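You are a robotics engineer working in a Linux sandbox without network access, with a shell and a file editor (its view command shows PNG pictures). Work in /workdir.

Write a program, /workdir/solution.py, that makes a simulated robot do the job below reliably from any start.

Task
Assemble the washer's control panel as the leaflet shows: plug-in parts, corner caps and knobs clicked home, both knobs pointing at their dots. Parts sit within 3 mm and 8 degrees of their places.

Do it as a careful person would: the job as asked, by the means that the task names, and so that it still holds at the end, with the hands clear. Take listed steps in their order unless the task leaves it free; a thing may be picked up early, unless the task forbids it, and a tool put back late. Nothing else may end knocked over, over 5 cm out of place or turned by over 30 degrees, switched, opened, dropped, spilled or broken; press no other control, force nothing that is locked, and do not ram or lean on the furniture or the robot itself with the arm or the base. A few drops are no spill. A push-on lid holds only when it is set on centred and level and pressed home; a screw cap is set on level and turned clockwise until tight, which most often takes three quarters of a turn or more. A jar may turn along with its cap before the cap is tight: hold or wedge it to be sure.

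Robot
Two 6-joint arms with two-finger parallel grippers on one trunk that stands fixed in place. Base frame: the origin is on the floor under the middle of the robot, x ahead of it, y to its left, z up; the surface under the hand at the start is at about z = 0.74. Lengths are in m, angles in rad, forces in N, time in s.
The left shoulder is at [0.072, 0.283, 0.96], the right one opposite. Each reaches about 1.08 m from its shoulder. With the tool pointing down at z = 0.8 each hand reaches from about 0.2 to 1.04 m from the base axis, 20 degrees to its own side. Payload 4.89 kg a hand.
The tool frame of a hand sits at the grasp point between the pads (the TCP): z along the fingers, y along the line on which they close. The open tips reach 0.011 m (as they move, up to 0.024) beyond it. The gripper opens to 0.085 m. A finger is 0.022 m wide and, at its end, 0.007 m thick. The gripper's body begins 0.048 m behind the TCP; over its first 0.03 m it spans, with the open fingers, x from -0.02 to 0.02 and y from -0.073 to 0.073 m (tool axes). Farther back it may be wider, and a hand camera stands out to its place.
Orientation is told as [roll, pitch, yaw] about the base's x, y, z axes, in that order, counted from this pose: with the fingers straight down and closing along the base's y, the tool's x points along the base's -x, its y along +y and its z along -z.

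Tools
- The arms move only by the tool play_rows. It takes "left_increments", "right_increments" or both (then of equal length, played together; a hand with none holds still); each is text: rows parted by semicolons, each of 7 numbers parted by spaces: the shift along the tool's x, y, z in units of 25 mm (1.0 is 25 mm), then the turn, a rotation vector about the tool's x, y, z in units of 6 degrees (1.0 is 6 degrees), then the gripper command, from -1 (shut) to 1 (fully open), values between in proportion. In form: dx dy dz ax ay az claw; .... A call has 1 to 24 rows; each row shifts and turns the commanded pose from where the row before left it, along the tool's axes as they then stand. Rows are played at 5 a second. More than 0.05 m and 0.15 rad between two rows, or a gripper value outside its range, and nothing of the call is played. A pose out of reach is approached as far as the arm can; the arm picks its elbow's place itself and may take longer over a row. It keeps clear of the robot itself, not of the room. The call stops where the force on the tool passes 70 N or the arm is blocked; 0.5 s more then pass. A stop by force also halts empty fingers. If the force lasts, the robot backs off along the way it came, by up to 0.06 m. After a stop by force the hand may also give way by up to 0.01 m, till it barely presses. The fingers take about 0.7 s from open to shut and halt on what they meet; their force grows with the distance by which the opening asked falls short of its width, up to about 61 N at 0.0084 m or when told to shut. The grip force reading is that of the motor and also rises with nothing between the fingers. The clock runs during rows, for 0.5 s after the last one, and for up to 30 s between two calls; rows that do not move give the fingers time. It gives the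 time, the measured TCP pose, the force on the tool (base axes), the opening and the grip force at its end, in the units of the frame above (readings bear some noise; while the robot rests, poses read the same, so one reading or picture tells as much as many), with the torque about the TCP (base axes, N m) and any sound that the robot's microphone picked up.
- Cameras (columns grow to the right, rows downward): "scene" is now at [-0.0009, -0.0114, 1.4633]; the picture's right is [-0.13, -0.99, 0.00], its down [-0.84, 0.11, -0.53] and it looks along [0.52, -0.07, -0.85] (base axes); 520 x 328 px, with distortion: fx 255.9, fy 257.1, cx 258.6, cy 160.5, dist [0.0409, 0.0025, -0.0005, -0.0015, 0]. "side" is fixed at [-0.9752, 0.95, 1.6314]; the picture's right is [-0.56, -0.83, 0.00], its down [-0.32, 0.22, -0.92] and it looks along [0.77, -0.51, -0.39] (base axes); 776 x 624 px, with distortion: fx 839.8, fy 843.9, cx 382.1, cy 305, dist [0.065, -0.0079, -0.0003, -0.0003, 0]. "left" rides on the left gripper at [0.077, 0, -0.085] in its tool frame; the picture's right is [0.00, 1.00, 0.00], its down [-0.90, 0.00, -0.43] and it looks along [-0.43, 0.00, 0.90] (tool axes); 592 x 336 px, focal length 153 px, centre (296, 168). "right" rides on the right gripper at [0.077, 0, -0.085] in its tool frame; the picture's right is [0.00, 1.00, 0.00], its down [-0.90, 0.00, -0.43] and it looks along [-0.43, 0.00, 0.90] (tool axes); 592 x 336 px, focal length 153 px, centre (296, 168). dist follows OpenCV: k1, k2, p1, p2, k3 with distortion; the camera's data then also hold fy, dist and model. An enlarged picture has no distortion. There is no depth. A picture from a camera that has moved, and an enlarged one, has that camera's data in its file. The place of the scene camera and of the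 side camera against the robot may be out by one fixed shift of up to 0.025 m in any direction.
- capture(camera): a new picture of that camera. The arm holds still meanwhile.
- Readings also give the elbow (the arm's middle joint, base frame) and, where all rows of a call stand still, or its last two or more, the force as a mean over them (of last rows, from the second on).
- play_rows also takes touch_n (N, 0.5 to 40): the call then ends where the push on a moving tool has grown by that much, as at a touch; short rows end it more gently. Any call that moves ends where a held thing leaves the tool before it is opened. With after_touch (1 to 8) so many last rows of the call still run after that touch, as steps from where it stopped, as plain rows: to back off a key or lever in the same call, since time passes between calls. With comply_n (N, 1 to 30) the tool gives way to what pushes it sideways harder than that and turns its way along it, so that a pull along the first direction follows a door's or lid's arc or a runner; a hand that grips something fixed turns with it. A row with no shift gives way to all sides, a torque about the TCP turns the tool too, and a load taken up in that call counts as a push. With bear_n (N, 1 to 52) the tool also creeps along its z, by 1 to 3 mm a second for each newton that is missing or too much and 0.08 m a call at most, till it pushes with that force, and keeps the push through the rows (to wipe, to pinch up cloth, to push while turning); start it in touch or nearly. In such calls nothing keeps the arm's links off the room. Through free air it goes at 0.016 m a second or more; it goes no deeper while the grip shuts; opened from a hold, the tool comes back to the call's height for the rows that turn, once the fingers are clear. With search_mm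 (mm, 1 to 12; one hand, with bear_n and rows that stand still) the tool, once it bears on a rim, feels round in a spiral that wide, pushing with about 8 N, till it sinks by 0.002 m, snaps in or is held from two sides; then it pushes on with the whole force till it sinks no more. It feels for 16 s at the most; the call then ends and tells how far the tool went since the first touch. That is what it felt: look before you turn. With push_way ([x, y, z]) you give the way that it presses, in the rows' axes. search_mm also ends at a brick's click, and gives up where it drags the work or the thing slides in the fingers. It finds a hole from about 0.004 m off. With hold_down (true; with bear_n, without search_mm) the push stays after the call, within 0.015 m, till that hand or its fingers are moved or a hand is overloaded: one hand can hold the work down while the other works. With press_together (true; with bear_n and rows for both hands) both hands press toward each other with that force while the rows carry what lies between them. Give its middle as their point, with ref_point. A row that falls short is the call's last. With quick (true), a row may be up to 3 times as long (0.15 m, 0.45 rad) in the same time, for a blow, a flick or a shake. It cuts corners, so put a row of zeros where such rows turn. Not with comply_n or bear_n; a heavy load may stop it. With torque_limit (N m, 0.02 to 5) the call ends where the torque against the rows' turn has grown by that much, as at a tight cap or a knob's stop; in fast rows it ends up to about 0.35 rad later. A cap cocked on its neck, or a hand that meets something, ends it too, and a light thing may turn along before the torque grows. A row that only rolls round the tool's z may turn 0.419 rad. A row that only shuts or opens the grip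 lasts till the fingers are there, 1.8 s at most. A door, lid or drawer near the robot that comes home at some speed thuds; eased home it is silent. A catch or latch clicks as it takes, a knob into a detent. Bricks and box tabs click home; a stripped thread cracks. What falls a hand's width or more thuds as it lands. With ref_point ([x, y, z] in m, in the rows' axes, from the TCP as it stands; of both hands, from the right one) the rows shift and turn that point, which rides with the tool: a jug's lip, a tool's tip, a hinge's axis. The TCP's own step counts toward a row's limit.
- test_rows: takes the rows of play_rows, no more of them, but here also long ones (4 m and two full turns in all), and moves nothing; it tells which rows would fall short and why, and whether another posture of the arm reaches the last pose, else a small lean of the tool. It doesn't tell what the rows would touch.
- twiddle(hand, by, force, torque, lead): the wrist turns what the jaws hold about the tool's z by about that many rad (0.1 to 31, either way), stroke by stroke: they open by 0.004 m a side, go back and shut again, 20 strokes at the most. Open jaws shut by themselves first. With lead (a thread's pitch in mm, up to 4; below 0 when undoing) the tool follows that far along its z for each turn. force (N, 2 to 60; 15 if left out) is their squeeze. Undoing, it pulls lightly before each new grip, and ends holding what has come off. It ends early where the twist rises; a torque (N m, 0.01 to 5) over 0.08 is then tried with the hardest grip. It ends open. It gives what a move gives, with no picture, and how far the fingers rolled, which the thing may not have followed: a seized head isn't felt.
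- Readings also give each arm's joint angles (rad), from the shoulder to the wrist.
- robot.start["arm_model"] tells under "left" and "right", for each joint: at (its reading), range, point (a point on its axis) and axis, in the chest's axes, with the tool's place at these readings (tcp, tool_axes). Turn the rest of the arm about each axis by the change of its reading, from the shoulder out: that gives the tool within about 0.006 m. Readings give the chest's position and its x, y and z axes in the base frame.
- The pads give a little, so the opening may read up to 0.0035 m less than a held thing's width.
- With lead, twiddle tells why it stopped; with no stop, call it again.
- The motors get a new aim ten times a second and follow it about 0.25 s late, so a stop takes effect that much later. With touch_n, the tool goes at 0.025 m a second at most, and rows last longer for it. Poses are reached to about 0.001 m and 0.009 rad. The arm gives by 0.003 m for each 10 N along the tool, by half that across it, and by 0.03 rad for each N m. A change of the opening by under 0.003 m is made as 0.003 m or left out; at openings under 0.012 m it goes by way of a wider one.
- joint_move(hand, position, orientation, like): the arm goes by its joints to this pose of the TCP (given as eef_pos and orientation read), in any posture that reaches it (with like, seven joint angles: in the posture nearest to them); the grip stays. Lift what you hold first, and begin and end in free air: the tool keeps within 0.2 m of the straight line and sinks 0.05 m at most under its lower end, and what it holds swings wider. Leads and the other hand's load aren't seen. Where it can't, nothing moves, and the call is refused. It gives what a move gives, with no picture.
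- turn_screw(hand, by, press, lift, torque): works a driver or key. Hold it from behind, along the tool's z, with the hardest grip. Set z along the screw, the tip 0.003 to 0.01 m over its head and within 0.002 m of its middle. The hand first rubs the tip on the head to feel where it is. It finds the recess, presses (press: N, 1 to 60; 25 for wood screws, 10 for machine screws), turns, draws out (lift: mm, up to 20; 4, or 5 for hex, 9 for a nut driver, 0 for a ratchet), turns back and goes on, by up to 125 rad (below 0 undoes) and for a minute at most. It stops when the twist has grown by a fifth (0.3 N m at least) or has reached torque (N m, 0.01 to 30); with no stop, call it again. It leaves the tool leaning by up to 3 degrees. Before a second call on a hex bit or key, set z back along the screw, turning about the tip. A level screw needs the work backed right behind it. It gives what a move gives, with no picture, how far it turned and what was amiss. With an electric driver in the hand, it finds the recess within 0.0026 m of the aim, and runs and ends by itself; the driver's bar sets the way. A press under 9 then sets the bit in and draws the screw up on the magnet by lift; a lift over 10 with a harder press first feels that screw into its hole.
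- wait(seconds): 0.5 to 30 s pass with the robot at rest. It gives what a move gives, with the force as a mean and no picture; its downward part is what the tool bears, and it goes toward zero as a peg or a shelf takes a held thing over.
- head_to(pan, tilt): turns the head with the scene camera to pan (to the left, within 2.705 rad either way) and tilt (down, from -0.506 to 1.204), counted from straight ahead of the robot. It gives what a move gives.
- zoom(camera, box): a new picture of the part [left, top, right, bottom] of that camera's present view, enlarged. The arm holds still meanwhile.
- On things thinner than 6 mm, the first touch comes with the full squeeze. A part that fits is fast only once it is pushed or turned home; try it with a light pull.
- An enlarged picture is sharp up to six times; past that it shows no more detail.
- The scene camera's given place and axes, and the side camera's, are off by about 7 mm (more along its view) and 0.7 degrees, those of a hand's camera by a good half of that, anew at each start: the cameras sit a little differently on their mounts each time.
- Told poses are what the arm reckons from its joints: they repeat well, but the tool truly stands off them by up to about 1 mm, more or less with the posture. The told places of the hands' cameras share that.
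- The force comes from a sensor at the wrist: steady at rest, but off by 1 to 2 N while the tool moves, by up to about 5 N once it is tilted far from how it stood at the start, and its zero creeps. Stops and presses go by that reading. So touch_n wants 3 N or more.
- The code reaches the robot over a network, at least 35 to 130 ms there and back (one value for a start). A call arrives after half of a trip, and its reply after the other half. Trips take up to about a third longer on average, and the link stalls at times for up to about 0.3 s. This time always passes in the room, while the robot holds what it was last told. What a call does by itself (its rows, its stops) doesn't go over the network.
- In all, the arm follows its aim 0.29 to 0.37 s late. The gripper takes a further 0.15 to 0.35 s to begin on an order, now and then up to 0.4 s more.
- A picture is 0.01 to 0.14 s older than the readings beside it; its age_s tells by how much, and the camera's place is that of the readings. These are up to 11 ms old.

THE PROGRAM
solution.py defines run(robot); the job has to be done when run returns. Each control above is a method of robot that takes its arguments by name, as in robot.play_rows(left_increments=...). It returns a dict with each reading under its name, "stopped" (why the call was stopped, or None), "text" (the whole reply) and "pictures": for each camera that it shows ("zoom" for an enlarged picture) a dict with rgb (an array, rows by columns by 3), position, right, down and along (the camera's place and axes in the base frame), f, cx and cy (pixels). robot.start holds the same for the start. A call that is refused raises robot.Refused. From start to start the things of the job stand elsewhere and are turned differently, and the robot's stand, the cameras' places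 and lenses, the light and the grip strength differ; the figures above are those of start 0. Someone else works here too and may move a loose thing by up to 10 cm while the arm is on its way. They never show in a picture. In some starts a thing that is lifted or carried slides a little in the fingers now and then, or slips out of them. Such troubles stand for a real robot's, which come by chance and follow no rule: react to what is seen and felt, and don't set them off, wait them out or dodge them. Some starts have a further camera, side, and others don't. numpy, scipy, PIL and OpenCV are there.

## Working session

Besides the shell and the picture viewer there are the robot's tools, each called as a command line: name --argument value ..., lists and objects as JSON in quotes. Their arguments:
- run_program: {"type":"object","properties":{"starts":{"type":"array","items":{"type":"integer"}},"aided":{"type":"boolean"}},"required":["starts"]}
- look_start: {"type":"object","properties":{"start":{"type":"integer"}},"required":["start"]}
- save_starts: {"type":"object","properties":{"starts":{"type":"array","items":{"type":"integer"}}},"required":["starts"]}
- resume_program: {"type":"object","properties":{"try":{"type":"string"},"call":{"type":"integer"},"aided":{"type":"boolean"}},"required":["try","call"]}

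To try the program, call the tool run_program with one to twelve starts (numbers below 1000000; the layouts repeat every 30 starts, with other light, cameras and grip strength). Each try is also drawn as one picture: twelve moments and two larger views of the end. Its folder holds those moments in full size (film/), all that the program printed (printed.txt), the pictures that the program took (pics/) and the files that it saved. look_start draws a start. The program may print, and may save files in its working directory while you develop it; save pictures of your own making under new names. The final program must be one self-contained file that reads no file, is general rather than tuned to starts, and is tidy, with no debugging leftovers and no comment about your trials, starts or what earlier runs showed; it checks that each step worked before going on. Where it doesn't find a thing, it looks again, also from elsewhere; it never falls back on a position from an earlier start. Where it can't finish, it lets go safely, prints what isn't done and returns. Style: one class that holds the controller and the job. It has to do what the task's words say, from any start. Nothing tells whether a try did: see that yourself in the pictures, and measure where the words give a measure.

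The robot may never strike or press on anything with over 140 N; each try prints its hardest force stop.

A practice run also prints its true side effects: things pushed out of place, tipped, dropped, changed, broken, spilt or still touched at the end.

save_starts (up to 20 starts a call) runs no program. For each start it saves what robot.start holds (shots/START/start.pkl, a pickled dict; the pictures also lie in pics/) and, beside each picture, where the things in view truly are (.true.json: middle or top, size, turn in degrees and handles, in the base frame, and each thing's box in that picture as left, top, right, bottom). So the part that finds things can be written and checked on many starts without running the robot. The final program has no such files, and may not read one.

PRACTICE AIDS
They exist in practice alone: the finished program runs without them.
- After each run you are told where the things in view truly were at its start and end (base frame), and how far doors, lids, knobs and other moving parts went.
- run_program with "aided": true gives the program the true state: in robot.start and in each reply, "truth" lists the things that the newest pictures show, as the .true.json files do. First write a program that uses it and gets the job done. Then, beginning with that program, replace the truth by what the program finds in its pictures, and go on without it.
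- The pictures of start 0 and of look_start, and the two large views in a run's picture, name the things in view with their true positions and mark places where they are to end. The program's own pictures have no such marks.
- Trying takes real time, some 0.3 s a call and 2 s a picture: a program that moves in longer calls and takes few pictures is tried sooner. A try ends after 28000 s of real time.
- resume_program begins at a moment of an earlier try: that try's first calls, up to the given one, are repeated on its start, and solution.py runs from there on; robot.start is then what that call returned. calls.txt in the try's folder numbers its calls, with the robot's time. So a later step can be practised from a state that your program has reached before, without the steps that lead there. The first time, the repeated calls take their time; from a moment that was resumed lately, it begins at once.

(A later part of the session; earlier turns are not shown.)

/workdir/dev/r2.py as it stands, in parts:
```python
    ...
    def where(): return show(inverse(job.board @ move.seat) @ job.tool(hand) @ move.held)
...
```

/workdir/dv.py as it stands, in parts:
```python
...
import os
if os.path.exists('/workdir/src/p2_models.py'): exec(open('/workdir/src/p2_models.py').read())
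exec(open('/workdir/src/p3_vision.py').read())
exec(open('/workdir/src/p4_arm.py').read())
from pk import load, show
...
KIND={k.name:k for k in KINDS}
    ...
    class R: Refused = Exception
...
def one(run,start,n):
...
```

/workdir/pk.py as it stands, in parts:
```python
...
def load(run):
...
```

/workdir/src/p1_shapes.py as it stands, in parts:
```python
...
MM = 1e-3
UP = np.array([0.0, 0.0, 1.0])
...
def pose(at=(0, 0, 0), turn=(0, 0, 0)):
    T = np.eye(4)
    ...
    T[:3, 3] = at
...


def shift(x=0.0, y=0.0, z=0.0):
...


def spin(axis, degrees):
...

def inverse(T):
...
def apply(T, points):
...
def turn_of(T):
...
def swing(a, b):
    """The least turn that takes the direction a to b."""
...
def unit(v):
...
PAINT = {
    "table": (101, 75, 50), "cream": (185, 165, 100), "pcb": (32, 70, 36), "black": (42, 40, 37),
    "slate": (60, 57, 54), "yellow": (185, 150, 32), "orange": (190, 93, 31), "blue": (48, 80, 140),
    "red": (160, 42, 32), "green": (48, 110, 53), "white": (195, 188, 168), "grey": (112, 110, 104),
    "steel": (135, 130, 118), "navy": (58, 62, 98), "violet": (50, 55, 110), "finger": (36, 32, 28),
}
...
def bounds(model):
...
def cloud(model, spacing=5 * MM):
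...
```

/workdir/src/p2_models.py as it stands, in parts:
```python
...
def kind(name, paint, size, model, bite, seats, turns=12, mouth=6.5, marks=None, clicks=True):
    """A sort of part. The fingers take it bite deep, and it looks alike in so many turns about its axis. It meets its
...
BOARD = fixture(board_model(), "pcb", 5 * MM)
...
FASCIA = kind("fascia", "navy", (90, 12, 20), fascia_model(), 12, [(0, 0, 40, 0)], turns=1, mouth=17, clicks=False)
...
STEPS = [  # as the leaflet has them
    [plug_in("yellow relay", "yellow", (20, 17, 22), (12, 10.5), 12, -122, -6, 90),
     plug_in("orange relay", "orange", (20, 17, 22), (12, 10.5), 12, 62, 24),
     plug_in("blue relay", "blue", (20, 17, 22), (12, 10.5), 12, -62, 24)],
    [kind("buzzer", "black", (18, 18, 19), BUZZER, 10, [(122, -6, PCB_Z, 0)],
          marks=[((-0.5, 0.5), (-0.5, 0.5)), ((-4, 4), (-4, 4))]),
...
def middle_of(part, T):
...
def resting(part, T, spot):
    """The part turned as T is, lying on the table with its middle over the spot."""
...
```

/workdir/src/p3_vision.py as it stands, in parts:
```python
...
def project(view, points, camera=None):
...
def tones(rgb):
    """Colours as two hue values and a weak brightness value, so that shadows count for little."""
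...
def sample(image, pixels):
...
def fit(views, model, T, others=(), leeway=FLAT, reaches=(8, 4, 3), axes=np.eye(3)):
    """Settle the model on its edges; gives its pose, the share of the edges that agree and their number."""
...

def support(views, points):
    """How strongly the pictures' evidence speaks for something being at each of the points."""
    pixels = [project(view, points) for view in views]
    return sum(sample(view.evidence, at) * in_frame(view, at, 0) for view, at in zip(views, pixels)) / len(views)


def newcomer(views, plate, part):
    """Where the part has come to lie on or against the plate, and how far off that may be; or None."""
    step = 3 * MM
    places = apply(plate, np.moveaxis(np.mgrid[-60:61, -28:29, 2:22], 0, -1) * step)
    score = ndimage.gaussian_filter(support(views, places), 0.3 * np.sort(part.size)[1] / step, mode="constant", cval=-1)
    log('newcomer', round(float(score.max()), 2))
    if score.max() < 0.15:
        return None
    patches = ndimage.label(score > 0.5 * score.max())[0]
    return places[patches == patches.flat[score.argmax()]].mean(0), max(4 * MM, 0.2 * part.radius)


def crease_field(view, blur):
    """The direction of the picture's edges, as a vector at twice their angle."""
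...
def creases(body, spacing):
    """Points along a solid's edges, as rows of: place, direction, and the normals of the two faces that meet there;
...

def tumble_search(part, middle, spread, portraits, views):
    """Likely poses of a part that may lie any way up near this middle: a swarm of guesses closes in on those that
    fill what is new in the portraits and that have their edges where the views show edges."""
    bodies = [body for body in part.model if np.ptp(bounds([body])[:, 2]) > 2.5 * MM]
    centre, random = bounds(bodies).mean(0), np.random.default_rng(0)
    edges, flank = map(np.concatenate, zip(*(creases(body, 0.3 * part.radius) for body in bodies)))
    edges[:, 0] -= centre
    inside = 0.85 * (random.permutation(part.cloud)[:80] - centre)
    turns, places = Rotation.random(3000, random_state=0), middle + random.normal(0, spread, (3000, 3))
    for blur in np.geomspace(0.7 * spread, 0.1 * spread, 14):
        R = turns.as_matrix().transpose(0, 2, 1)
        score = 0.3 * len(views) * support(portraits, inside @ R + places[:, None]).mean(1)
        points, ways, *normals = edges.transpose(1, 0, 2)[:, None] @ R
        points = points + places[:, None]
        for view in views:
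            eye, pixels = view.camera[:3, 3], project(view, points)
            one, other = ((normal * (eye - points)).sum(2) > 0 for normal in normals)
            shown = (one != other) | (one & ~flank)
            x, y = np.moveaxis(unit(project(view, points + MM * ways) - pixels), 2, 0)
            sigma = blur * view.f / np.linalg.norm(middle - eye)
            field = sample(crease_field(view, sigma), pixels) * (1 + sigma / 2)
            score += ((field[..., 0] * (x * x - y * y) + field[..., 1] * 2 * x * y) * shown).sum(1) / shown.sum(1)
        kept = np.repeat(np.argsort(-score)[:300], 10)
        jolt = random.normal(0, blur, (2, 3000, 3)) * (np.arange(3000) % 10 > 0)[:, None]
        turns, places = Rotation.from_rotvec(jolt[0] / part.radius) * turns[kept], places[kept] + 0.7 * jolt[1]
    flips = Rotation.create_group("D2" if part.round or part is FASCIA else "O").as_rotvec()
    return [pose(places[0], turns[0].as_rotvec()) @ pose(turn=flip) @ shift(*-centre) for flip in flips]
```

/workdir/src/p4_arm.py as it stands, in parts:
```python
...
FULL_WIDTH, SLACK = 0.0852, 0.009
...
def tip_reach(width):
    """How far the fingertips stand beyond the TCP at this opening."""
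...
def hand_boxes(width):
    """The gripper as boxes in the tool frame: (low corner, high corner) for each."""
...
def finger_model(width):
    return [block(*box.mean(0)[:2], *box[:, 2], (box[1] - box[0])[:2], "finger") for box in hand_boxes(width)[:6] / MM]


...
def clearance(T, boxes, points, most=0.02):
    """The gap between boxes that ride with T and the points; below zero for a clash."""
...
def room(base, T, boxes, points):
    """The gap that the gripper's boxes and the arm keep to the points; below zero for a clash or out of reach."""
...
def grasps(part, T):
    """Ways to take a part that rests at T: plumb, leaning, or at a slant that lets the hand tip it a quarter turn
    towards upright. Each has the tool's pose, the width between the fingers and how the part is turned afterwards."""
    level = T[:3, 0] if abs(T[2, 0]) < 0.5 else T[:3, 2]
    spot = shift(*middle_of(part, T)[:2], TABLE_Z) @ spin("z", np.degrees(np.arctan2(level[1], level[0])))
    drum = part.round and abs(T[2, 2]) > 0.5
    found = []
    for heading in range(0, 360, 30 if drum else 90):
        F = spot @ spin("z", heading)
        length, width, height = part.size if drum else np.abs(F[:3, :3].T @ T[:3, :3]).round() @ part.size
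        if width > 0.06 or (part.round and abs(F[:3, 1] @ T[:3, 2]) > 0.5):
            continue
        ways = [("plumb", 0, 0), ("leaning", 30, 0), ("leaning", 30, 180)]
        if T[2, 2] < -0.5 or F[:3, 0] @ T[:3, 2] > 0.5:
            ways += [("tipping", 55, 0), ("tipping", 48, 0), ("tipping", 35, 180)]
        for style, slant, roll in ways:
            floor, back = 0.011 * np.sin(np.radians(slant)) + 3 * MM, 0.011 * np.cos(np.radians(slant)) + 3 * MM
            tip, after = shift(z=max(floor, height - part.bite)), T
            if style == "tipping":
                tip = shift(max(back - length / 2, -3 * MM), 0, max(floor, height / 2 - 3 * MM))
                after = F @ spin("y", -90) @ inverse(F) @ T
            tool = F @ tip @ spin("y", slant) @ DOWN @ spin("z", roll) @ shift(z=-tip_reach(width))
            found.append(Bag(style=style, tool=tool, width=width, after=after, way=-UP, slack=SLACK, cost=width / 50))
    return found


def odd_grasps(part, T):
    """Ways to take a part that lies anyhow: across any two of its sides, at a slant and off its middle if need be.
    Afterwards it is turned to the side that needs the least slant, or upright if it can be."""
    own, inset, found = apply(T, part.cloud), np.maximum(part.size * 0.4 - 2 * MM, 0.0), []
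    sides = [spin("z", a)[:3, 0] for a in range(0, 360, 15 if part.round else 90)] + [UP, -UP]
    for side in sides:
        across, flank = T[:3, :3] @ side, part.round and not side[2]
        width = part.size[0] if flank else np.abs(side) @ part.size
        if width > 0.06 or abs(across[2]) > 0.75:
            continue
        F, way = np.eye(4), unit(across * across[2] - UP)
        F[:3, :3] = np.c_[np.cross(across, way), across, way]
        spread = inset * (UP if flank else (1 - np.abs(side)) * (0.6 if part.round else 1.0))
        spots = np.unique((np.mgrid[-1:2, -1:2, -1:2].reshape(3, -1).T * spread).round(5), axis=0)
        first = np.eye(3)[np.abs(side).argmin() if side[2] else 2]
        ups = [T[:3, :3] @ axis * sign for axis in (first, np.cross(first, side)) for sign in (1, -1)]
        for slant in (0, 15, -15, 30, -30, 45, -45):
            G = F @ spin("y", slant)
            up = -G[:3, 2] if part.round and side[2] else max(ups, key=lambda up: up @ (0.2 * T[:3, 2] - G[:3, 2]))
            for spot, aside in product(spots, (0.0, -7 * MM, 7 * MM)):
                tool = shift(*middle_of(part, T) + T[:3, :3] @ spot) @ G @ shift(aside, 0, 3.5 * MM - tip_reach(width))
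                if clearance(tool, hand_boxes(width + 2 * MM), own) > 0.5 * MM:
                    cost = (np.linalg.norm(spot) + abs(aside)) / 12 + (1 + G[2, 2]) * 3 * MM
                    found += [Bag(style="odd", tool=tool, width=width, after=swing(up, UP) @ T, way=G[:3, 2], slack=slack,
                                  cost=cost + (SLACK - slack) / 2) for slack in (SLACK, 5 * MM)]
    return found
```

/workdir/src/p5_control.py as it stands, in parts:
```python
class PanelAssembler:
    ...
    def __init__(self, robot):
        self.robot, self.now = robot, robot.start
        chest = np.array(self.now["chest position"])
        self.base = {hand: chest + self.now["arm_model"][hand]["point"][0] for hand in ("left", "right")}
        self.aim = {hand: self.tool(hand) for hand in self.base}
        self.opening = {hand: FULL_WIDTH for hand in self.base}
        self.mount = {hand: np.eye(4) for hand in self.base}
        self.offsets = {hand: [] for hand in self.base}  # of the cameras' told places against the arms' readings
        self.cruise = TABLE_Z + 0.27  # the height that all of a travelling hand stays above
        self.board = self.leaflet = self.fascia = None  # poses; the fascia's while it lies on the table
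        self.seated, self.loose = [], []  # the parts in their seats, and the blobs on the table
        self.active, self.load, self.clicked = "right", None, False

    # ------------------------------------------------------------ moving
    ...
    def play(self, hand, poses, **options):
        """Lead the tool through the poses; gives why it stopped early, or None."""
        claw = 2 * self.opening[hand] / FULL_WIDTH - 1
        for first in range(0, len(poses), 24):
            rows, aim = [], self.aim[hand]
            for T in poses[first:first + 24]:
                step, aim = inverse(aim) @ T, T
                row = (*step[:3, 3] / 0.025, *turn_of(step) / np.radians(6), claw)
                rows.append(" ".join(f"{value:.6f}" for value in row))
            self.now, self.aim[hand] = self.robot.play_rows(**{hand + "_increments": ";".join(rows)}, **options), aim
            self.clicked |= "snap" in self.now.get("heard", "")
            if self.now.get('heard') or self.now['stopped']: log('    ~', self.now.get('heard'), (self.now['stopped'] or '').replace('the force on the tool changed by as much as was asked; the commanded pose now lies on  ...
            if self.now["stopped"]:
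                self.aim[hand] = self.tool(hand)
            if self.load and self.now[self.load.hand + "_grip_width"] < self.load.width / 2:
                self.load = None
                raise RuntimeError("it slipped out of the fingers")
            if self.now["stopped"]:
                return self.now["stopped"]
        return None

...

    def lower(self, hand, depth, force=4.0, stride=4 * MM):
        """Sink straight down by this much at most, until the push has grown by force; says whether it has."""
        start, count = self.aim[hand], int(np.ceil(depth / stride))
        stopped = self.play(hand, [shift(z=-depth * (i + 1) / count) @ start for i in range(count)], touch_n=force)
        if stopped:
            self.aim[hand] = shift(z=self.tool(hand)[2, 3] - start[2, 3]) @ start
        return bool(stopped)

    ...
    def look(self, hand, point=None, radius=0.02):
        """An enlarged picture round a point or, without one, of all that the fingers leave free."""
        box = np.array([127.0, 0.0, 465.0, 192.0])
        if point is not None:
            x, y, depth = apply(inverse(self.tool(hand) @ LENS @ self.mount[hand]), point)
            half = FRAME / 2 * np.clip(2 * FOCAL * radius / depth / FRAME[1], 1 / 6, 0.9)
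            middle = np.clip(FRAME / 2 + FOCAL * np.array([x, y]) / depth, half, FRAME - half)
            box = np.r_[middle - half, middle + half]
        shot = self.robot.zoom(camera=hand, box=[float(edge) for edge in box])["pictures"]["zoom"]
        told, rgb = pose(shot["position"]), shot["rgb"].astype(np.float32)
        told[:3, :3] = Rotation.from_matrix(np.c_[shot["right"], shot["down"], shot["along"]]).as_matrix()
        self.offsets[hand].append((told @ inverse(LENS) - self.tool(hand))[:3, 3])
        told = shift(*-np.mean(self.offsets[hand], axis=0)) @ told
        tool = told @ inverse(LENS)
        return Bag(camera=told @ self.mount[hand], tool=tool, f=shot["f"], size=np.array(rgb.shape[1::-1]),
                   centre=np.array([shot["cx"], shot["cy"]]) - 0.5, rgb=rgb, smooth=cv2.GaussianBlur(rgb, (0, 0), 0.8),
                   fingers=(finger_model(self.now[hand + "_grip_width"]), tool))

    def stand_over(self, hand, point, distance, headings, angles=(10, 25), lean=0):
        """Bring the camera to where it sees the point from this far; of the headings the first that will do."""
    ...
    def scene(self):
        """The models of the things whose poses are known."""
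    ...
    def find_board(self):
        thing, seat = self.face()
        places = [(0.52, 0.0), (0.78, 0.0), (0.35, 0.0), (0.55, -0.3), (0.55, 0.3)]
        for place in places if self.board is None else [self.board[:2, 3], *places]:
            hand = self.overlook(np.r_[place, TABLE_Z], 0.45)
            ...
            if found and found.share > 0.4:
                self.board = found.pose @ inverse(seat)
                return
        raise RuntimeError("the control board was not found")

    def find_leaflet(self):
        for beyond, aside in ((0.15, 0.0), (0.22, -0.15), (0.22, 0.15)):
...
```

View /workdir/v/a.png

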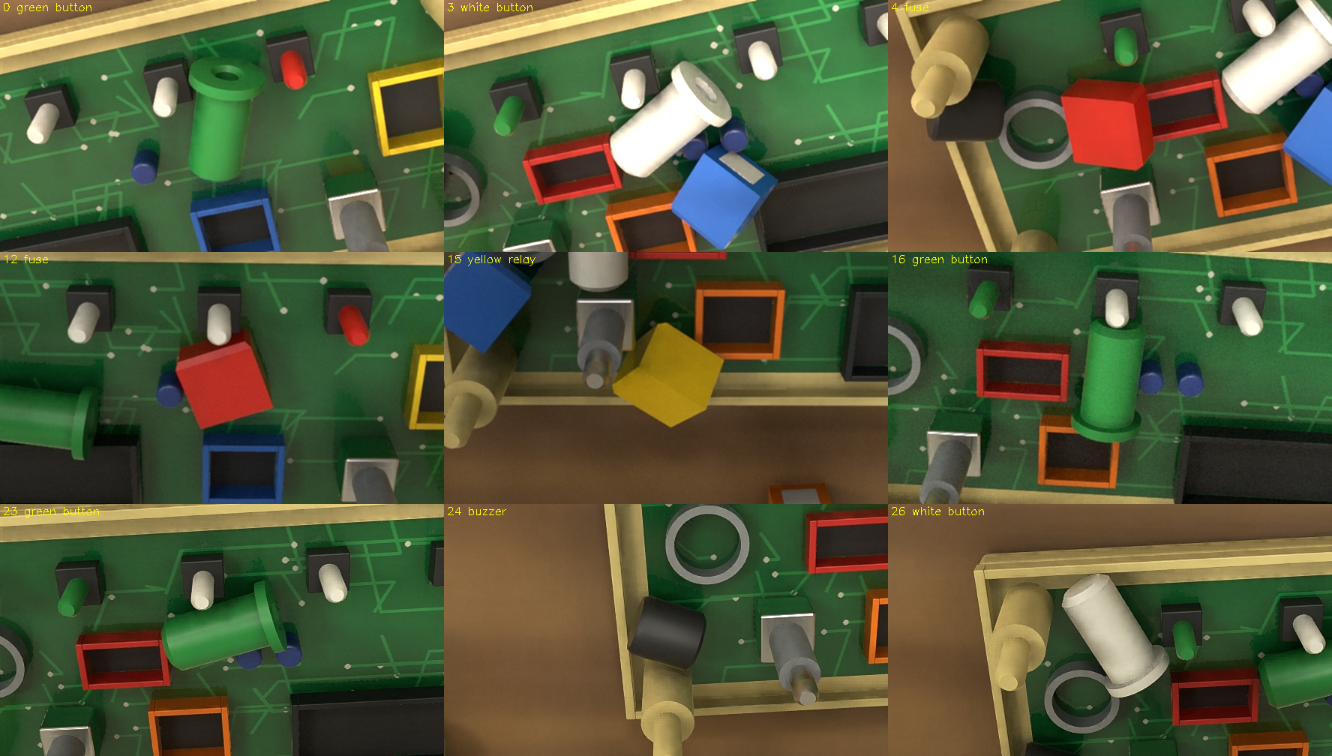

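```bash
cd /workdir && cat > t15.py <<'EOF'
from dv import *
F=pickle.load(open('fallen.pkl','rb'))
for i,(name,st,n,T) in F.items():
    P=KIND[name]; v=one('018',st,n); own=apply(inverse(v.board)@T,cloud(P.model,0.0015))
    out=[]
    for k,b in enumerate(BOARD.model):
        d=-(own@b.normals.T-b.offsets).max(1)
        for h in b.holes: d=np.minimum(d,(own@h.normals[:-1].T-h.offsets[:-1]).max(1))
        if d.max()>-0.0007: out.append((k,[p for p in PAINT if (np.array(PAINT[p])==b.colour).all()][0],round(d.max()*1000,1)))
    print(i,name,[(k,p,float(d)) for k,p,d in out])
EOF
python3 t15.py
```

```text
0 green button [(0, 'cream', 0.2), (1, 'pcb', 0.5)]
1 buzzer [(2, 'grey', 0.7)]
2 blue relay [(0, 'cream', -0.3), (1, 'pcb', 0.5), (5, 'orange', -0.2), (11, 'black', 0.1), (15, 'violet', -0.6)]
3 white button [(0, 'cream', 0.1), (1, 'pcb', 0.6), (9, 'red', -0.5), (15, 'violet', -0.1), (48, 'black', -0.3)]
4 fuse [(0, 'cream', -0.5), (1, 'pcb', 0.6), (2, 'grey', 0.2), (9, 'red', 0.3)]
6 display [(0, 'cream', -0.3), (1, 'pcb', 0.4)]
7 yellow relay [(0, 'cream', -0.7), (1, 'pcb', 0.6)]
8 green button [(0, 'cream', 0.1), (1, 'pcb', 0.6), (42, 'black', 0.1)]
9 buzzer []
10 blue relay [(0, 'cream', -0.2), (1, 'pcb', 0.4)]
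11 white button [(9, 'red', 0.1)]
12 fuse [(1, 'pcb', 0.4), (39, 'black', 0.3)]
13 corner cap []
14 display [(7, 'blue', -0.0)]
15 yellow relay [(0, 'cream', -0.4), (1, 'pcb', 0.6), (5, 'orange', -0.2), (32, 'steel', -0.6)]
16 green button [(0, 'cream', 5.5), (1, 'pcb', 0.6), (15, 'violet', 0.3)]
17 blue relay [(1, 'pcb', 0.5)]
18 white button [(1, 'pcb', 0.4), (42, 'black', 0.1)]
19 fuse [(7, 'blue', 0.1), (28, 'steel', 0.0)]
22 yellow relay [(1, 'pcb', 0.5), (42, 'black', -0.5)]
23 green button [(0, 'cream', -0.3), (1, 'pcb', 0.6), (9, 'red', -0.4), (15, 'violet', -0.5)]
24 buzzer [(0, 'cream', 0.5), (1, 'pcb', 0.6), (19, 'cream', -0.2)]
25 blue relay [(1, 'pcb', -0.0), (11, 'black', 0.0), (12, 'slate', 0.1)]
26 white button [(0, 'cream', -0.2), (1, 'pcb', 0.6), (2, 'grey', -0.3)]
27 fuse [(0, 'cream', 0.2), (1, 'pcb', 0.1), (7, 'blue', -0.5), (28, 'steel', -0.5)]
29 display [(0, 'cream', -0.6), (3, 'yellow', -0.0), (29, 'grey', 0.0), (30, 'steel', 0.6)]
30 yellow relay [(9, 'red', -0.3), (51, 'black', -0.5), (52, 'green', -0.3), (53, 'green', -0.2)]
```

```bash
cd /workdir && python3 - <<'EOF'
p='src/p4_arm.py'; s=open(p).read()
s=s[:s.index('def odd_grasps')]+'''def odd_grasps(part, T, points, random):
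    """Ways to take a part that lies anyhow among the points: a swarm of guesses closes in on those where the pads
    meet it face to face, well within their edges, and the fingers have room."""
    middle, own = middle_of(part, T), apply(T, cloud(part.model, max(2 * MM, part.radius / 30)))
    floor = own[:, 2].min() + 2 * MM
    points = points[(np.linalg.norm(points - middle, axis=1) < 0.075) & (points[:, 2] > floor)]

    def pinch(R, tips):
        local = np.float32((own - tips[:, None]) @ R)
        under = (np.abs(local[..., 0]) < 11.5 * MM) & (local[..., 2] < 0.3 * MM)
        reach = np.where(under, [local[..., 1], -local[..., 1]], -0.05)
        weight = np.exp((reach - reach.max(2, keepdims=True)) / (0.4 * MM))
        contacts = (weight[..., None, :] @ local)[:, :, 0] / weight.sum(2, keepdims=True)
        return contacts, reach.max(2).sum(0), tips + R[..., 1] * contacts[..., 1:2].mean(0)

    def merit(R, tips, _):
        contacts, width, tips = pinch(R, tips)
        hold = np.minimum(11 * MM - np.abs(contacts[..., 0]), -contacts[..., 2]).min(0)
        skew = np.linalg.norm((contacts[0] - contacts[1])[:, ::2], axis=1) - 0.1 * width
        x, y, z = np.float32(np.moveaxis((points - tips[:, None]) @ R, 2, 0))
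        x, y = np.abs(x), np.abs(y) - np.float32(width[:, None] / 2)
        gap = tips[:, 2] - floor - (np.abs(R[:, 2, 0]) * 0.011 + np.abs(R[:, 2, 1]) * (width / 2 + 0.01))
        for side, back, front in hand_boxes(0.0)[:3, 1] - (0, -1.5 * MM, tip_reach(0.0)):
            outside = np.maximum(np.maximum(x - side, z - front), np.maximum(y - back, -y))
            gap = np.minimum(gap, outside.min(1, initial=4 * MM))
        cost = np.maximum(skew, 0) + np.maximum(np.abs(width - 0.035) - 0.027, 0) + (1 + R[:, 2, 2]) * 4 * MM
        return gap + np.minimum(np.minimum(2 * hold - 3 * MM, 0.4 * hold), 1.6 * MM) - cost

    turns = Rotation.from_euler("xyz", random.normal((np.pi, 0, 0), (0.25, 0.35, 9), (2000, 3)))
    tips = swarm(merit, turns, random.normal(middle - (0, 0, 0.002), part.size.max() / 4, (2000, 3)), 0.012,
                 np.geomspace(2 * MM, 0.3 * MM, 12), random)[:60]
    _, widths, places = pinch(tips[:, :3, :3], tips[:, :3, 3])
    tips[:, :3, 3] = places
    return tips, widths, merit(tips[:, :3, :3], places, 0), pinch(tips[:, :3, :3], places)[0]
'''
open(p,'w').write(s)
p='src/p3_vision.py'; s=open(p).read()
a=s.index('def tumble_search')
s=s[:a]+'''def swarm(merit, turns, places, radius, jolts, random):
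    """Guessed poses whose best tenth breeds the next round, with ever smaller jolts; gives the best first."""
    for size in jolts:
        kept = np.repeat(np.argsort(-merit(turns.as_matrix(), places, size))[:len(places) // 10], 10)
        jolt = random.normal(0, size, (2, *places.shape)) * (np.arange(len(places)) % 10 > 0)[:, None]
        turns, places = Rotation.from_rotvec(jolt[0] / radius) * turns[kept], places[kept] + 0.7 * jolt[1]
    return np.array([pose(at, turn) for at, turn in zip(places[::10], turns[::10].as_rotvec())])


def tumble_search(part, middle, portraits, views, random):
    """Likely poses of a part that may lie any way up near this middle: those that fill what is new in the portraits
    and have their edges where the views show edges."""
    bodies = [body for body in part.model if np.ptp(bounds([body])[:, 2]) > 2.5 * MM]
    centre, spread = bounds(bodies).mean(0), max(4 * MM, 0.2 * part.radius)
    edges, flank = map(np.concatenate, zip(*(creases(body, 0.3 * part.radius) for body in bodies)))
    edges[:, 0] -= centre
    inside = 0.85 * (random.permutation(part.cloud)[:80] - centre)

    def merit(R, places, blur):
        points, ways, *normals = edges.transpose(1, 0, 2)[:, None] @ R.transpose(0, 2, 1)
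        points, filling = points + places[:, None], inside @ R.transpose(0, 2, 1) + places[:, None]
        score = 0.3 * len(views) * support(portraits, filling).mean(1) if portraits else 0.0
        for view in views:
            eye, pixels = view.camera[:3, 3], project(view, points)
            one, other = ((normal * (eye - points)).sum(2) > 0 for normal in normals)
            shown = (one != other) | (one & ~flank)
            x, y = np.moveaxis(unit(project(view, points + MM * ways) - pixels), 2, 0)
            sigma = blur * view.f / np.linalg.norm(middle - eye)
            field = sample(crease_field(view, sigma), pixels) * (1 + sigma / 2)
            score += ((field[..., 0] * (x * x - y * y) + field[..., 1] * 2 * x * y) * shown).sum(1) / shown.sum(1)
        return score

    best = swarm(merit, Rotation.from_quat(random.normal(size=(3000, 4))), random.normal(middle, spread, (3000, 3)),
                 part.radius, np.geomspace(0.7 * spread, 0.1 * spread, 14), random)[0]
    flips = Rotation.create_group("D2" if part.round or part is FASCIA else "O").as_rotvec()
    return [best @ pose(turn=flip) @ shift(*-centre) for flip in flips]
'''
s=s.replace('''    """Where the part has come to lie on or against the plate, and how far off that may be; or None."""''','''    """Where the part has come to lie on or against the plate, or None."""''')
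s=s.replace("np.mgrid[-60:61, -28:29, 2:22]","np.mgrid[-60:61, -28:29, 2:27]")
s=s.replace('''.mean(0), max(4 * MM, 0.2 * part.radius)''','''.mean(0)''')
open(p,'w').write(s)
EOF
cat > t14.py <<'EOF'
from dv import *
import time
F=pickle.load(open('fallen.pkl','rb'))
ims=[]
for i,(name,st,n,T) in F.items():
    if i not in (0,3,4,7,8,10,11,12,15,16,17,23,24,26,2,9): continue
    P=KIND[name]; v=one('018',st,n+1); B=v.board
    pts=[apply(B,BOARD.cloud)]
    own=apply(T,P.cloud)
    step=next(k for k,s in enumerate(STEPS) if any(q is P for q in s))
    for s in STEPS[:min(step,2)+1]:
        for q in s:
            for seat in q.seats:
                c=apply(B@seat,q.cloud)
                if q is not P and cKDTree(c).query(own)[0].min()>0.003: pts.append(c)
    pts=np.vstack(pts)
    for seed in (0,1):
        t0=time.time(); tips,W,M,C=odd_grasps(P,T,pts,np.random.default_rng(seed))
        tool=tips[0]@shift(z=-tip_reach(W[0]))
        print(i,name,'merit %.1f w %.1f lean %.0f gap %.1f'%(M[0]*1000,W[0]*1000,np.degrees(np.arccos(-tool[2,2])),1000*clearance(tool,hand_boxes(W[0]+0.003),pts)),np.round(C[:,0,::2]*1000,1).tolist(),'closing',np.round(tool[:3,1]@T[:3,:3],2),'%.1f s'%(time.time()-t0),flush=True)
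EOF
python3 t14.py
```

```text
0 green button merit 4.8 w 34.2 lean 13 gap 4.1 [[-8.600000381469727, -3.4000000953674316], [-8.5, -2.299999952316284]] closing [ 0.03 -0.23 -0.97] 1.7 s
0 green button merit 4.7 w 33.3 lean 8 gap 3.7 [[-7.099999904632568, -3.200000047683716], [-8.100000381469727, -2.9000000953674316]] closing [-0.06 -0.1  -0.99] 1.6 s
2 blue relay merit 5.6 w 22.4 lean 1 gap 4.7 [[-4.300000190734863, -6.099999904632568], [-3.5999999046325684, -4.0]] closing [-0.03 -0.   -1.  ] 1.6 s
2 blue relay merit 5.6 w 22.3 lean 2 gap 5.0 [[4.800000190734863, -4.0], [3.799999952316284, -6.0]] closing [ 0.03 -0.    1.  ] 1.5 s
3 white button merit 4.8 w 17.0 lean 4 gap 4.3 [[6.800000190734863, -2.0], [5.400000095367432, -1.899999976158142]] closing [ 0.77  0.6  -0.21] 2.1 s
3 white button merit 4.8 w 18.2 lean 4 gap 4.3 [[-6.599999904632568, -2.0999999046325684], [-8.199999809265137, -2.0]] closing [-0.71 -0.7   0.1 ] 2.0 s
4 fuse merit 2.6 w 8.2 lean 15 gap 4.9 [[-2.0999999046325684, -0.8999999761581421], [-2.299999952316284, -0.8999999761581421]] closing [ 0.1  -0.65  0.76] 1.7 s
4 fuse merit 2.5 w 8.2 lean 15 gap 5.1 [[-4.300000190734863, -0.800000011920929], [-4.099999904632568, -0.800000011920929]] closing [ 0.1  -0.64  0.76] 1.7 s
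7 yellow relay merit 4.6 w 22.4 lean 4 gap 3.9 [[-6.199999809265137, -3.5999999046325684], [-8.0, -2.799999952316284]] closing [ 0.05 -0.01 -1.  ] 1.5 s
7 yellow relay merit 4.2 w 22.2 lean 5 gap 3.1 [[-4.300000190734863, -4.300000190734863], [-6.0, -2.799999952316284]] closing [ 0.   -0.01 -1.  ] 1.5 s
8 green button merit 4.7 w 33.6 lean 11 gap 4.7 [[6.800000190734863, -3.799999952316284], [8.800000190734863, -2.0999999046325684]] closing [ 0.08  0.08 -0.99] 2.2 s
8 green button merit 4.7 w 33.7 lean 11 gap 4.7 [[6.099999904632568, -3.0], [7.900000095367432, -1.899999976158142]] closing [ 0.08  0.08 -0.99] 2.1 s
9 buzzer merit 5.6 w 19.4 lean 0 gap 8.3 [[-6.699999809265137, -4.5], [-5.0, -4.0]] closing [-0.03  0.05  1.  ] 0.9 s
9 buzzer merit 5.6 w 19.1 lean 2 gap 13.2 [[6.800000190734863, -6.400000095367432], [6.800000190734863, -4.800000190734863]] closing [ 0.01  0.01 -1.  ] 1.0 s
10 blue relay merit 5.0 w 23.2 lean 12 gap 4.9 [[-8.199999809265137, -3.299999952316284], [-8.0, -2.5999999046325684]] closing [ 0.15  0.11 -0.98] 1.5 s
10 blue relay merit 5.0 w 23.1 lean 13 gap 4.9 [[8.199999809265137, -2.700000047683716], [8.300000190734863, -3.4000000953674316]] closing [-0.12 -0.11  0.99] 1.6 s
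11 white button merit 4.4 w 15.9 lean 34 gap 4.3 [[-7.5, -2.9000000953674316], [-8.100000381469727, -2.799999952316284]] closing [-0.63  0.78 -0.  ] 1.2 s
11 white button merit 4.5 w 14.0 lean 28 gap 5.0 [[-7.199999809265137, -2.700000047683716], [-7.300000190734863, -2.5]] closing [-0.51  0.86 -0.  ] 1.1 s
12 fuse merit 4.8 w 23.4 lean 1 gap 4.0 [[7.900000095367432, -2.5], [9.0, -2.9000000953674316]] closing [ 0.96 -0.   -0.28] 2.1 s
12 fuse merit 4.8 w 23.4 lean 1 gap 4.1 [[-9.0, -2.700000047683716], [-8.0, -2.4000000953674316]] closing [-0.96  0.    0.29] 2.1 s
15 yellow relay merit 4.7 w 30.2 lean 14 gap 4.2 [[-8.100000381469727, -3.5], [-9.0, -1.899999976158142]] closing [ 0.69 -0.22  0.69] 1.6 s
15 yellow relay merit 4.7 w 21.2 lean 24 gap 4.2 [[-7.699999809265137, -2.799999952316284], [-8.199999809265137, -2.700000047683716]] closing [ 0.98 -0.2   0.1 ] 1.6 s
16 green button merit 4.7 w 15.5 lean 7 gap 4.7 [[-9.100000381469727, -2.0], [-8.199999809265137, -1.899999976158142]] closing [-0.03  1.    0.08] 3.5 s
16 green button merit 4.7 w 15.5 lean 10 gap 4.5 [[-9.100000381469727, -2.0999999046325684], [-8.100000381469727, -2.200000047683716]] closing [-0.02  1.    0.08] 3.2 s
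17 blue relay merit 4.9 w 21.4 lean 11 gap 5.5 [[-8.399999618530273, -2.5], [-8.300000190734863, -2.5999999046325684]] closing [ 0.97  0.19 -0.16] 1.9 s
17 blue relay merit 4.9 w 21.4 lean 12 gap 5.6 [[-8.600000381469727, -2.5999999046325684], [-8.5, -2.700000047683716]] closing [ 0.97  0.19 -0.16] 1.8 s
23 green button merit 3.3 w 8.5 lean 8 gap 3.6 [[-9.600000381469727, -2.200000047683716], [-8.800000190734863, -1.7999999523162842]] closing [-0.87  0.05  0.48] 2.4 s
23 green button merit 3.6 w 8.4 lean 3 gap 3.8 [[8.300000190734863, -1.5], [9.100000381469727, -1.600000023841858]] closing [ 0.85 -0.06 -0.53] 2.4 s
24 buzzer merit 5.5 w 19.1 lean 3 gap 4.3 [[-6.300000190734863, -3.9000000953674316], [-4.400000095367432, -4.0]] closing [-0.02 -0.    1.  ] 1.3 s
24 buzzer merit 5.6 w 19.1 lean 3 gap 4.1 [[5.0, -4.099999904632568], [6.699999809265137, -3.9000000953674316]] closing [ 0.02  0.   -1.  ] 1.4 s
26 white button merit 4.4 w 36.6 lean 3 gap 4.0 [[-6.300000190734863, -1.899999976158142], [-2.700000047683716, -1.899999976158142]] closing [ 0.33 -0.08 -0.94] 1.4 s
26 white button merit 4.5 w 36.6 lean 3 gap 4.1 [[-2.0999999046325684, -1.899999976158142], [1.5, -2.0]] closing [-0.33  0.08  0.94] 1.4 s
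```

```bash
cd /workdir && python3 - <<'EOF'
p='src/p4_arm.py'; s=open(p).read()
a=s.index('    def pinch(R, tips):'); b=s.index('        x, y, z = np.float32(np.moveaxis((points')
s=s[:a]+'''    def pinch(R, tips):
        x, y, z = np.float32(np.moveaxis((own - tips[:, None]) @ R, 2, 0))
        beyond = np.maximum(np.abs(x) - 11 * MM, z) + 1.5 * MM
        bulge = np.where(beyond < 5 * MM, [y, -y], -0.05) - 0.2 * np.maximum(beyond, 0)
        weight = np.exp((bulge - bulge.max(2, keepdims=True)) / (0.3 * MM))
        contacts = [(weight * value).sum(2) / weight.sum(2) for value in (beyond, x, z)]
        high, low = np.where(beyond < 2.5 * MM, [y, -y], -0.05).max(2)
        return contacts, high + low, tips + R[..., 1] * (high - low)[:, None] / 2

    def merit(R, tips, _):
        (beyond, x, z), width, tips = pinch(R, tips)
        hold, skew = -beyond.max(0), np.hypot(x[0] - x[1], z[0] - z[1]) - 0.1 * width
'''+s[b:]
s=s.replace("np.minimum(np.minimum(2 * hold - 3 * MM, 0.4 * hold), 1.6 * MM) - cost","np.minimum(np.minimum(3 * hold, 0.7 * hold), 2 * MM) - cost")
s=s.replace("max(2 * MM, part.radius / 30)","max(1.5 * MM, part.radius / 30)")
open(p,'w').write(s)
p='t14.py'; s=open(p).read()
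s=s.replace("np.round(C[:,0,::2]*1000,1).tolist()","'hold %.1f'%(-C[0][:,0].max()*1000)")
open(p,'w').write(s)
EOF
python3 t14.py
```

```text
0 green button merit 3.4 w 34.3 lean 17 gap 3.8 hold 0.2 closing [-0.04 -0.2  -0.98] 1.9 s
0 green button merit 3.4 w 34.3 lean 16 gap 3.5 hold 0.2 closing [-0.05 -0.2  -0.98] 1.9 s
2 blue relay merit 5.9 w 22.4 lean 5 gap 4.6 hold 2.7 closing [-0.03  0.02 -1.  ] 2.6 s
2 blue relay merit 5.8 w 22.4 lean 3 gap 4.5 hold 2.6 closing [ 0.03 -0.01  1.  ] 2.6 s
3 white button merit 2.8 w 20.9 lean 12 gap 3.0 hold 0.0 closing [-0.67 -0.73  0.12] 2.5 s
3 white button merit 2.7 w 21.0 lean 15 gap 2.9 hold 0.0 closing [ 0.67  0.73 -0.11] 2.5 s
4 fuse merit 0.8 w 31.8 lean 3 gap 0.4 hold 0.6 closing [-0.62 -0.35  0.7 ] 2.7 s
4 fuse merit 1.3 w 24.2 lean 1 gap 1.3 hold 0.3 closing [-0.01  0.42 -0.91] 3.0 s
7 yellow relay merit 3.3 w 22.4 lean 9 gap 2.5 hold 1.6 closing [-0.04  0.02 -1.  ] 2.6 s
7 yellow relay merit 2.7 w 29.0 lean 3 gap 3.4 hold -0.0 closing [-0.67 -0.05 -0.74] 2.4 s
8 green button merit 3.6 w 33.5 lean 8 gap 4.6 hold -0.0 closing [-0.06 -0.01  1.  ] 2.6 s
8 green button merit 3.7 w 33.5 lean 9 gap 4.7 hold -0.0 closing [-0.06 -0.01  1.  ] 2.3 s
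9 buzzer merit 5.2 w 25.5 lean 0 gap 12.2 hold 1.7 closing [-0.09 -0.6   0.8 ] 1.1 s
9 buzzer merit 5.1 w 25.5 lean 0 gap 12.1 hold 1.6 closing [ 0.09  0.6  -0.8 ] 1.1 s
10 blue relay merit 3.7 w 29.1 lean 9 gap 4.5 hold -0.0 closing [-0.57 -0.1   0.81] 2.6 s
10 blue relay merit 3.6 w 29.1 lean 10 gap 4.4 hold -0.1 closing [-0.58 -0.09  0.81] 2.6 s
11 white button merit 1.8 w 33.2 lean 20 gap 0.3 hold 2.6 closing [ 0.    0.01 -1.  ] 1.6 s
11 white button merit 3.7 w 15.8 lean 2 gap 2.8 hold 1.3 closing [-0.67  0.74  0.  ] 1.5 s
12 fuse merit 2.9 w 30.3 lean 11 gap 3.3 hold 0.1 closing [ 0.76  0.06 -0.65] 3.2 s
12 fuse merit 3.0 w 30.4 lean 12 gap 3.5 hold 0.1 closing [-0.75 -0.06  0.66] 3.1 s
15 yellow relay merit 3.0 w 32.9 lean 1 gap 3.2 hold 0.2 closing [ 0.66 -0.49 -0.56] 2.7 s
15 yellow relay merit 3.1 w 32.9 lean 4 gap 3.4 hold 0.0 closing [-0.67  0.52  0.54] 2.4 s
16 green button merit 2.9 w 16.1 lean 15 gap 3.1 hold 0.1 closing [ 0.12 -0.99  0.03] 3.7 s
16 green button merit 2.9 w 16.1 lean 16 gap 3.0 hold 0.2 closing [ 0.11 -0.99  0.03] 3.2 s
17 blue relay merit 2.8 w 28.9 lean 13 gap 1.8 hold 2.0 closing [-0.58 -0.01  0.81] 2.8 s
17 blue relay merit 3.2 w 22.4 lean 3 gap 2.3 hold 1.7 closing [ 0.03 -0.04  1.  ] 2.7 s
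23 green button merit 1.6 w 36.7 lean 9 gap 1.0 hold 1.3 closing [-0.53 -0.12  0.84] 2.6 s
23 green button merit 1.6 w 36.7 lean 9 gap 0.7 hold 1.5 closing [ 0.52  0.12 -0.84] 2.8 s
24 buzzer merit 4.6 w 19.2 lean 7 gap 4.7 hold 0.8 closing [ 0.05 -0.03 -1.  ] 1.3 s
24 buzzer merit 3.2 w 19.1 lean 10 gap 2.5 hold 1.3 closing [-0.05  0.01  1.  ] 1.4 s
26 white button merit 3.1 w 36.7 lean 3 gap 3.5 hold -0.0 closing [-0.34  0.09  0.94] 1.6 s
26 white button merit 3.1 w 36.7 lean 3 gap 3.6 hold -0.0 closing [ 0.34 -0.09 -0.94] 1.7 s
```

```bash
cd /workdir && python3 - <<'EOF'
p='src/p4_arm.py'; s=open(p).read()
s=s.replace('''            found.append(Bag(style=style, tool=tool, width=width, after=after, way=-UP, slack=SLACK, cost=width / 50))
    return found
''','''            found.append(Bag(style=style, tool=tool, way=-UP, width=width, slack=SLACK, margin=1.5 * MM, cost=width / 50,
                             after=after))
    return found
''')
a=s.index('def odd_grasps')
s=s[:a]+'''def odd_grasps(part, T, points, random):
    """Ways to take a part that lies anyhow among the points: a swarm of guesses closes in on those where the pads
    meet it from opposite sides, well within their edges, and the fingers have room."""
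    middle, own = middle_of(part, T), apply(T, cloud(part.model, max(1.5 * MM, part.radius / 30)))
    floor = own[:, 2].min() + 2 * MM
    points = points[(np.linalg.norm(points - middle, axis=1) < 0.075) & (points[:, 2] > floor)]

    def judge(R, tips):
        x, y, z = np.float32(np.moveaxis((own - tips[:, None]) @ R, 2, 0))
        beyond = np.maximum(np.abs(x) - 11 * MM, z) + 1.5 * MM
        high, low = np.where(beyond < 2.5 * MM, [y, -y], -0.05).max(2)
        width, tips = high + low, tips + R[..., 1] * (high - low)[:, None] / 2
        bulge = np.where(beyond < 5 * MM, [y, -y], -0.05) - 0.2 * np.maximum(beyond, 0)
        weight = np.exp((bulge - bulge.max(2, keepdims=True)) / (0.3 * MM))
        beyond, x, z = ((weight * value).sum(2) / weight.sum(2) for value in (beyond, x, z))  # at the two contacts
        hold, skew = -beyond.max(0), np.hypot(x[0] - x[1], z[0] - z[1]) - 0.1 * width
        squares = (R[..., 1] @ T[:3, :3]) ** 2
        askew = np.sqrt(np.minimum(1 - squares.max(1), squares[:, 2] if part.round else 1).clip(0))
        cost = np.maximum(skew, 0) + (np.abs(width - 0.035) - 0.027).clip(0) + (1 + R[:, 2, 2] + askew / 2) * 4 * MM
        x, y, z = np.float32(np.moveaxis((points - tips[:, None]) @ R, 2, 0))
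        x, y = np.abs(x), np.abs(y) - np.float32(width[:, None] / 2)
        gap = tips[:, 2] - floor - np.abs(R[:, 2, 0]) * 0.011 - np.abs(R[:, 2, 1]) * (width / 2 + 0.01)
        for side, back, front in hand_boxes(0.0)[:3, 1] - (0, 0, tip_reach(0.0)):
            outside = np.maximum(np.maximum(x - side, z - front), np.maximum(y - back - 1.5 * MM, -y))
            gap = np.minimum(gap, outside.min(1, initial=1.0))
        return gap.clip(max=3.5 * MM) + np.minimum(3 * hold, 0.7 * hold).clip(max=2 * MM) - cost, gap, width, tips

    found = []
    for _ in range(3):
        turns = Rotation.from_euler("xyz", random.normal((np.pi, 0, 0), (0.25, 0.35, 9), (1500, 3)))
        best = swarm(lambda R, tips, _: judge(R, tips)[0], turns, random.normal(middle, part.size.max() / 4, (1500, 3)),
                     0.012, np.geomspace(2 * MM, 0.3 * MM, 11), random)[:40:8]
        for F, merit, gap, width, F[:3, 3] in zip(best, *judge(best[:, :3, :3], best[:, :3, 3])):
            found += [Bag(style="odd", tool=F @ spin("z", roll) @ shift(z=-tip_reach(width)), way=F[:3, 2], width=width,
                          slack=np.clip(gap + 1.5 * MM, 3 * MM, SLACK), margin=-MM, cost=-3 * merit, after=settled(part, T))
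                      for roll in (0, 180)]
    return found
'''
open(p,'w').write(s)

p='src/p2_models.py'; s=open(p).read()
s+='''

def settled(part, T):
    """The part turned the least way onto one of its sides."""
    x, y, z = T[:3, :3].T
    sides = [z, -z, unit(UP - z * z[2])] if part.round else [z, -z, x, -x, y, -y]
    return swing(max(sides, key=lambda side: side[2]), UP) @ T


def offset(part, T, goal):
    """How far a part at T is from the goal: sideways and upwards in metres, and turned in degrees."""
    error = inverse(goal) @ T
    turns = [spin("z", np.degrees(turn_of(error)[2]))] if len(part.turns) == 12 else part.turns
    angle = min(np.linalg.norm(turn_of(inverse(turn) @ error)) for turn in turns)
    return np.linalg.norm(error[:2, 3]), error[2, 3], np.degrees(angle)


def rests(part, T):
    """Whether the part lies on the table with one of its sides."""
    flat = resting(part, settled(part, T), middle_of(part, T))
    return np.linalg.norm(apply(flat, part.cloud) - apply(T, part.cloud), axis=1).max() < 3 * MM
'''
open(p,'w').write(s)

p='src/p3_vision.py'; s=open(p).read()
s=s.replace('''def support(views, points):''','''def likeness(view, paint):
    """For each pixel: 1 where it looks more like this paint than like the table and the board, else -1."""
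    own, *others = (np.linalg.norm(tones(view.smooth) - tones(PAINT[name]), axis=2) for name in (paint, "table", "pcb", "cream"))
    return np.float32(np.clip((np.min(others, axis=0) - own) / 0.1, -1, 1))


def support(views, points):''')
s=s.replace("support(portraits, filling).mean(1) if portraits else 0.0","support(portraits, filling).mean(1)")
open(p,'w').write(s)

p='src/p5_control.py'; s=open(p).read()
s=s.replace('''        self.active, self.load, self.clicked = "right", None, False
''','''        self.portraits = {}  # pictures of the board and the fascia as they should be, by the plate's paint
        self.active, self.load, self.clicked = "right", None, False
        self.latest = self.haven = None  # the latest move, and the pose on the table to which its part may go back
        self.random = np.random.default_rng(0)
''')
s=s.replace('''self.now[self.load.hand + "_grip_width"] < self.load.width / 2:''','''self.now[self.load.hand + "_grip_width"] < self.load.kind.size.min() / 2:''')
s=s.replace('''    def lower(self, hand, depth, force=4.0, stride=4 * MM):
        """Sink straight down by this much at most, until the push has grown by force; says whether it has."""
        start, count = self.aim[hand], int(np.ceil(depth / stride))
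        stopped = self.play(hand, [shift(z=-depth * (i + 1) / count) @ start for i in range(count)], touch_n=force)
        if stopped:
            self.aim[hand] = shift(z=self.tool(hand)[2, 3] - start[2, 3]) @ start
''','''    def lower(self, hand, depth, force=4.0, stride=4 * MM, way=-UP):
        """Sink by this much at most, until the push has grown by force; says whether it has."""
        start, count = self.aim[hand], int(np.ceil(depth / stride))
        stopped = self.play(hand, [shift(*way * depth * (i + 1) / count) @ start for i in range(count)], touch_n=force)
        if stopped:
            self.aim[hand] = shift(*way * ((self.tool(hand) - start)[:3, 3] @ way)) @ start
''')
s=s.replace('''                self.board = found.pose @ inverse(seat)
                return
        raise RuntimeError("the control board was not found")
''','''                self.board = found.pose @ inverse(seat)
                return
        if self.board is None:
            raise RuntimeError("the control board was not found")
''')
s=s.replace('''        return Bag(camera=told @ self.mount[hand], tool=tool,''','''        return Bag(hand=hand, camera=told @ self.mount[hand], tool=tool,''')
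s+='''
    def portrait(self, hand, thing, T):
        """A picture of the board or the fascia, with the plate's pose as it shows there."""
        view = self.look(hand, T[:3, 3], 0.11)
        found = fit([view], thing.model, T, [(other.model, at) for other, at in self.scene() if other is not thing])
        view.plate, view.stand = found.pose if found.share > 0.3 else T, inverse(T) @ self.aim[hand]
        return view

    def portray(self, thing, T):
        """Pictures of the board or the fascia from three sides."""
        views = []
        for hand in sorted(self.base, key=lambda hand: hand != self.active):
            self.opening[hand], side = FULL_WIDTH, 0.11 * np.sign(self.aim[hand][1, 3] - T[1, 3] + 1e-6)
            for aside in ((0, side, 0), (0.09, 0, 0), (0, -side, 0), (-0.06, 0, 0)):
                if len(views) < 3 and any(self.stand_over(hand, T[:3, 3] + aside, 0.25, (0, -30, 30), (12, 24, 33), lean)
                                          for lean in (0, 25)):
                    views.append(self.portrait(hand, thing, T))
            if len(views) > 1:
                break
        return views
'''
open(p,'w').write(s)
EOF
grep -n "odd\|def " src/p4_arm.py | head -40
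```

```text
13:def tip_reach(width):
18:def hand_boxes(width):
29:def lowest(boxes, T):
34:def finger_model(width):
38:def wrist_of(base, at, way):
48:def roll_of(base, T):
54:def tool_pose(base, at, way, roll):
60:def links(base, T):
77:def between(base, A, B, stride=0.045):
91:def clearance(T, boxes, points, most=0.02):
99:def room(base, T, boxes, points):
116:def grasps(part, T):
143:def odd_grasps(part, T, points, random):
150:    def judge(R, tips):
176:            found += [Bag(style="odd", tool=F @ spin("z", roll) @ shift(z=-tip_reach(width)), way=F[:3, 2], width=width,
```

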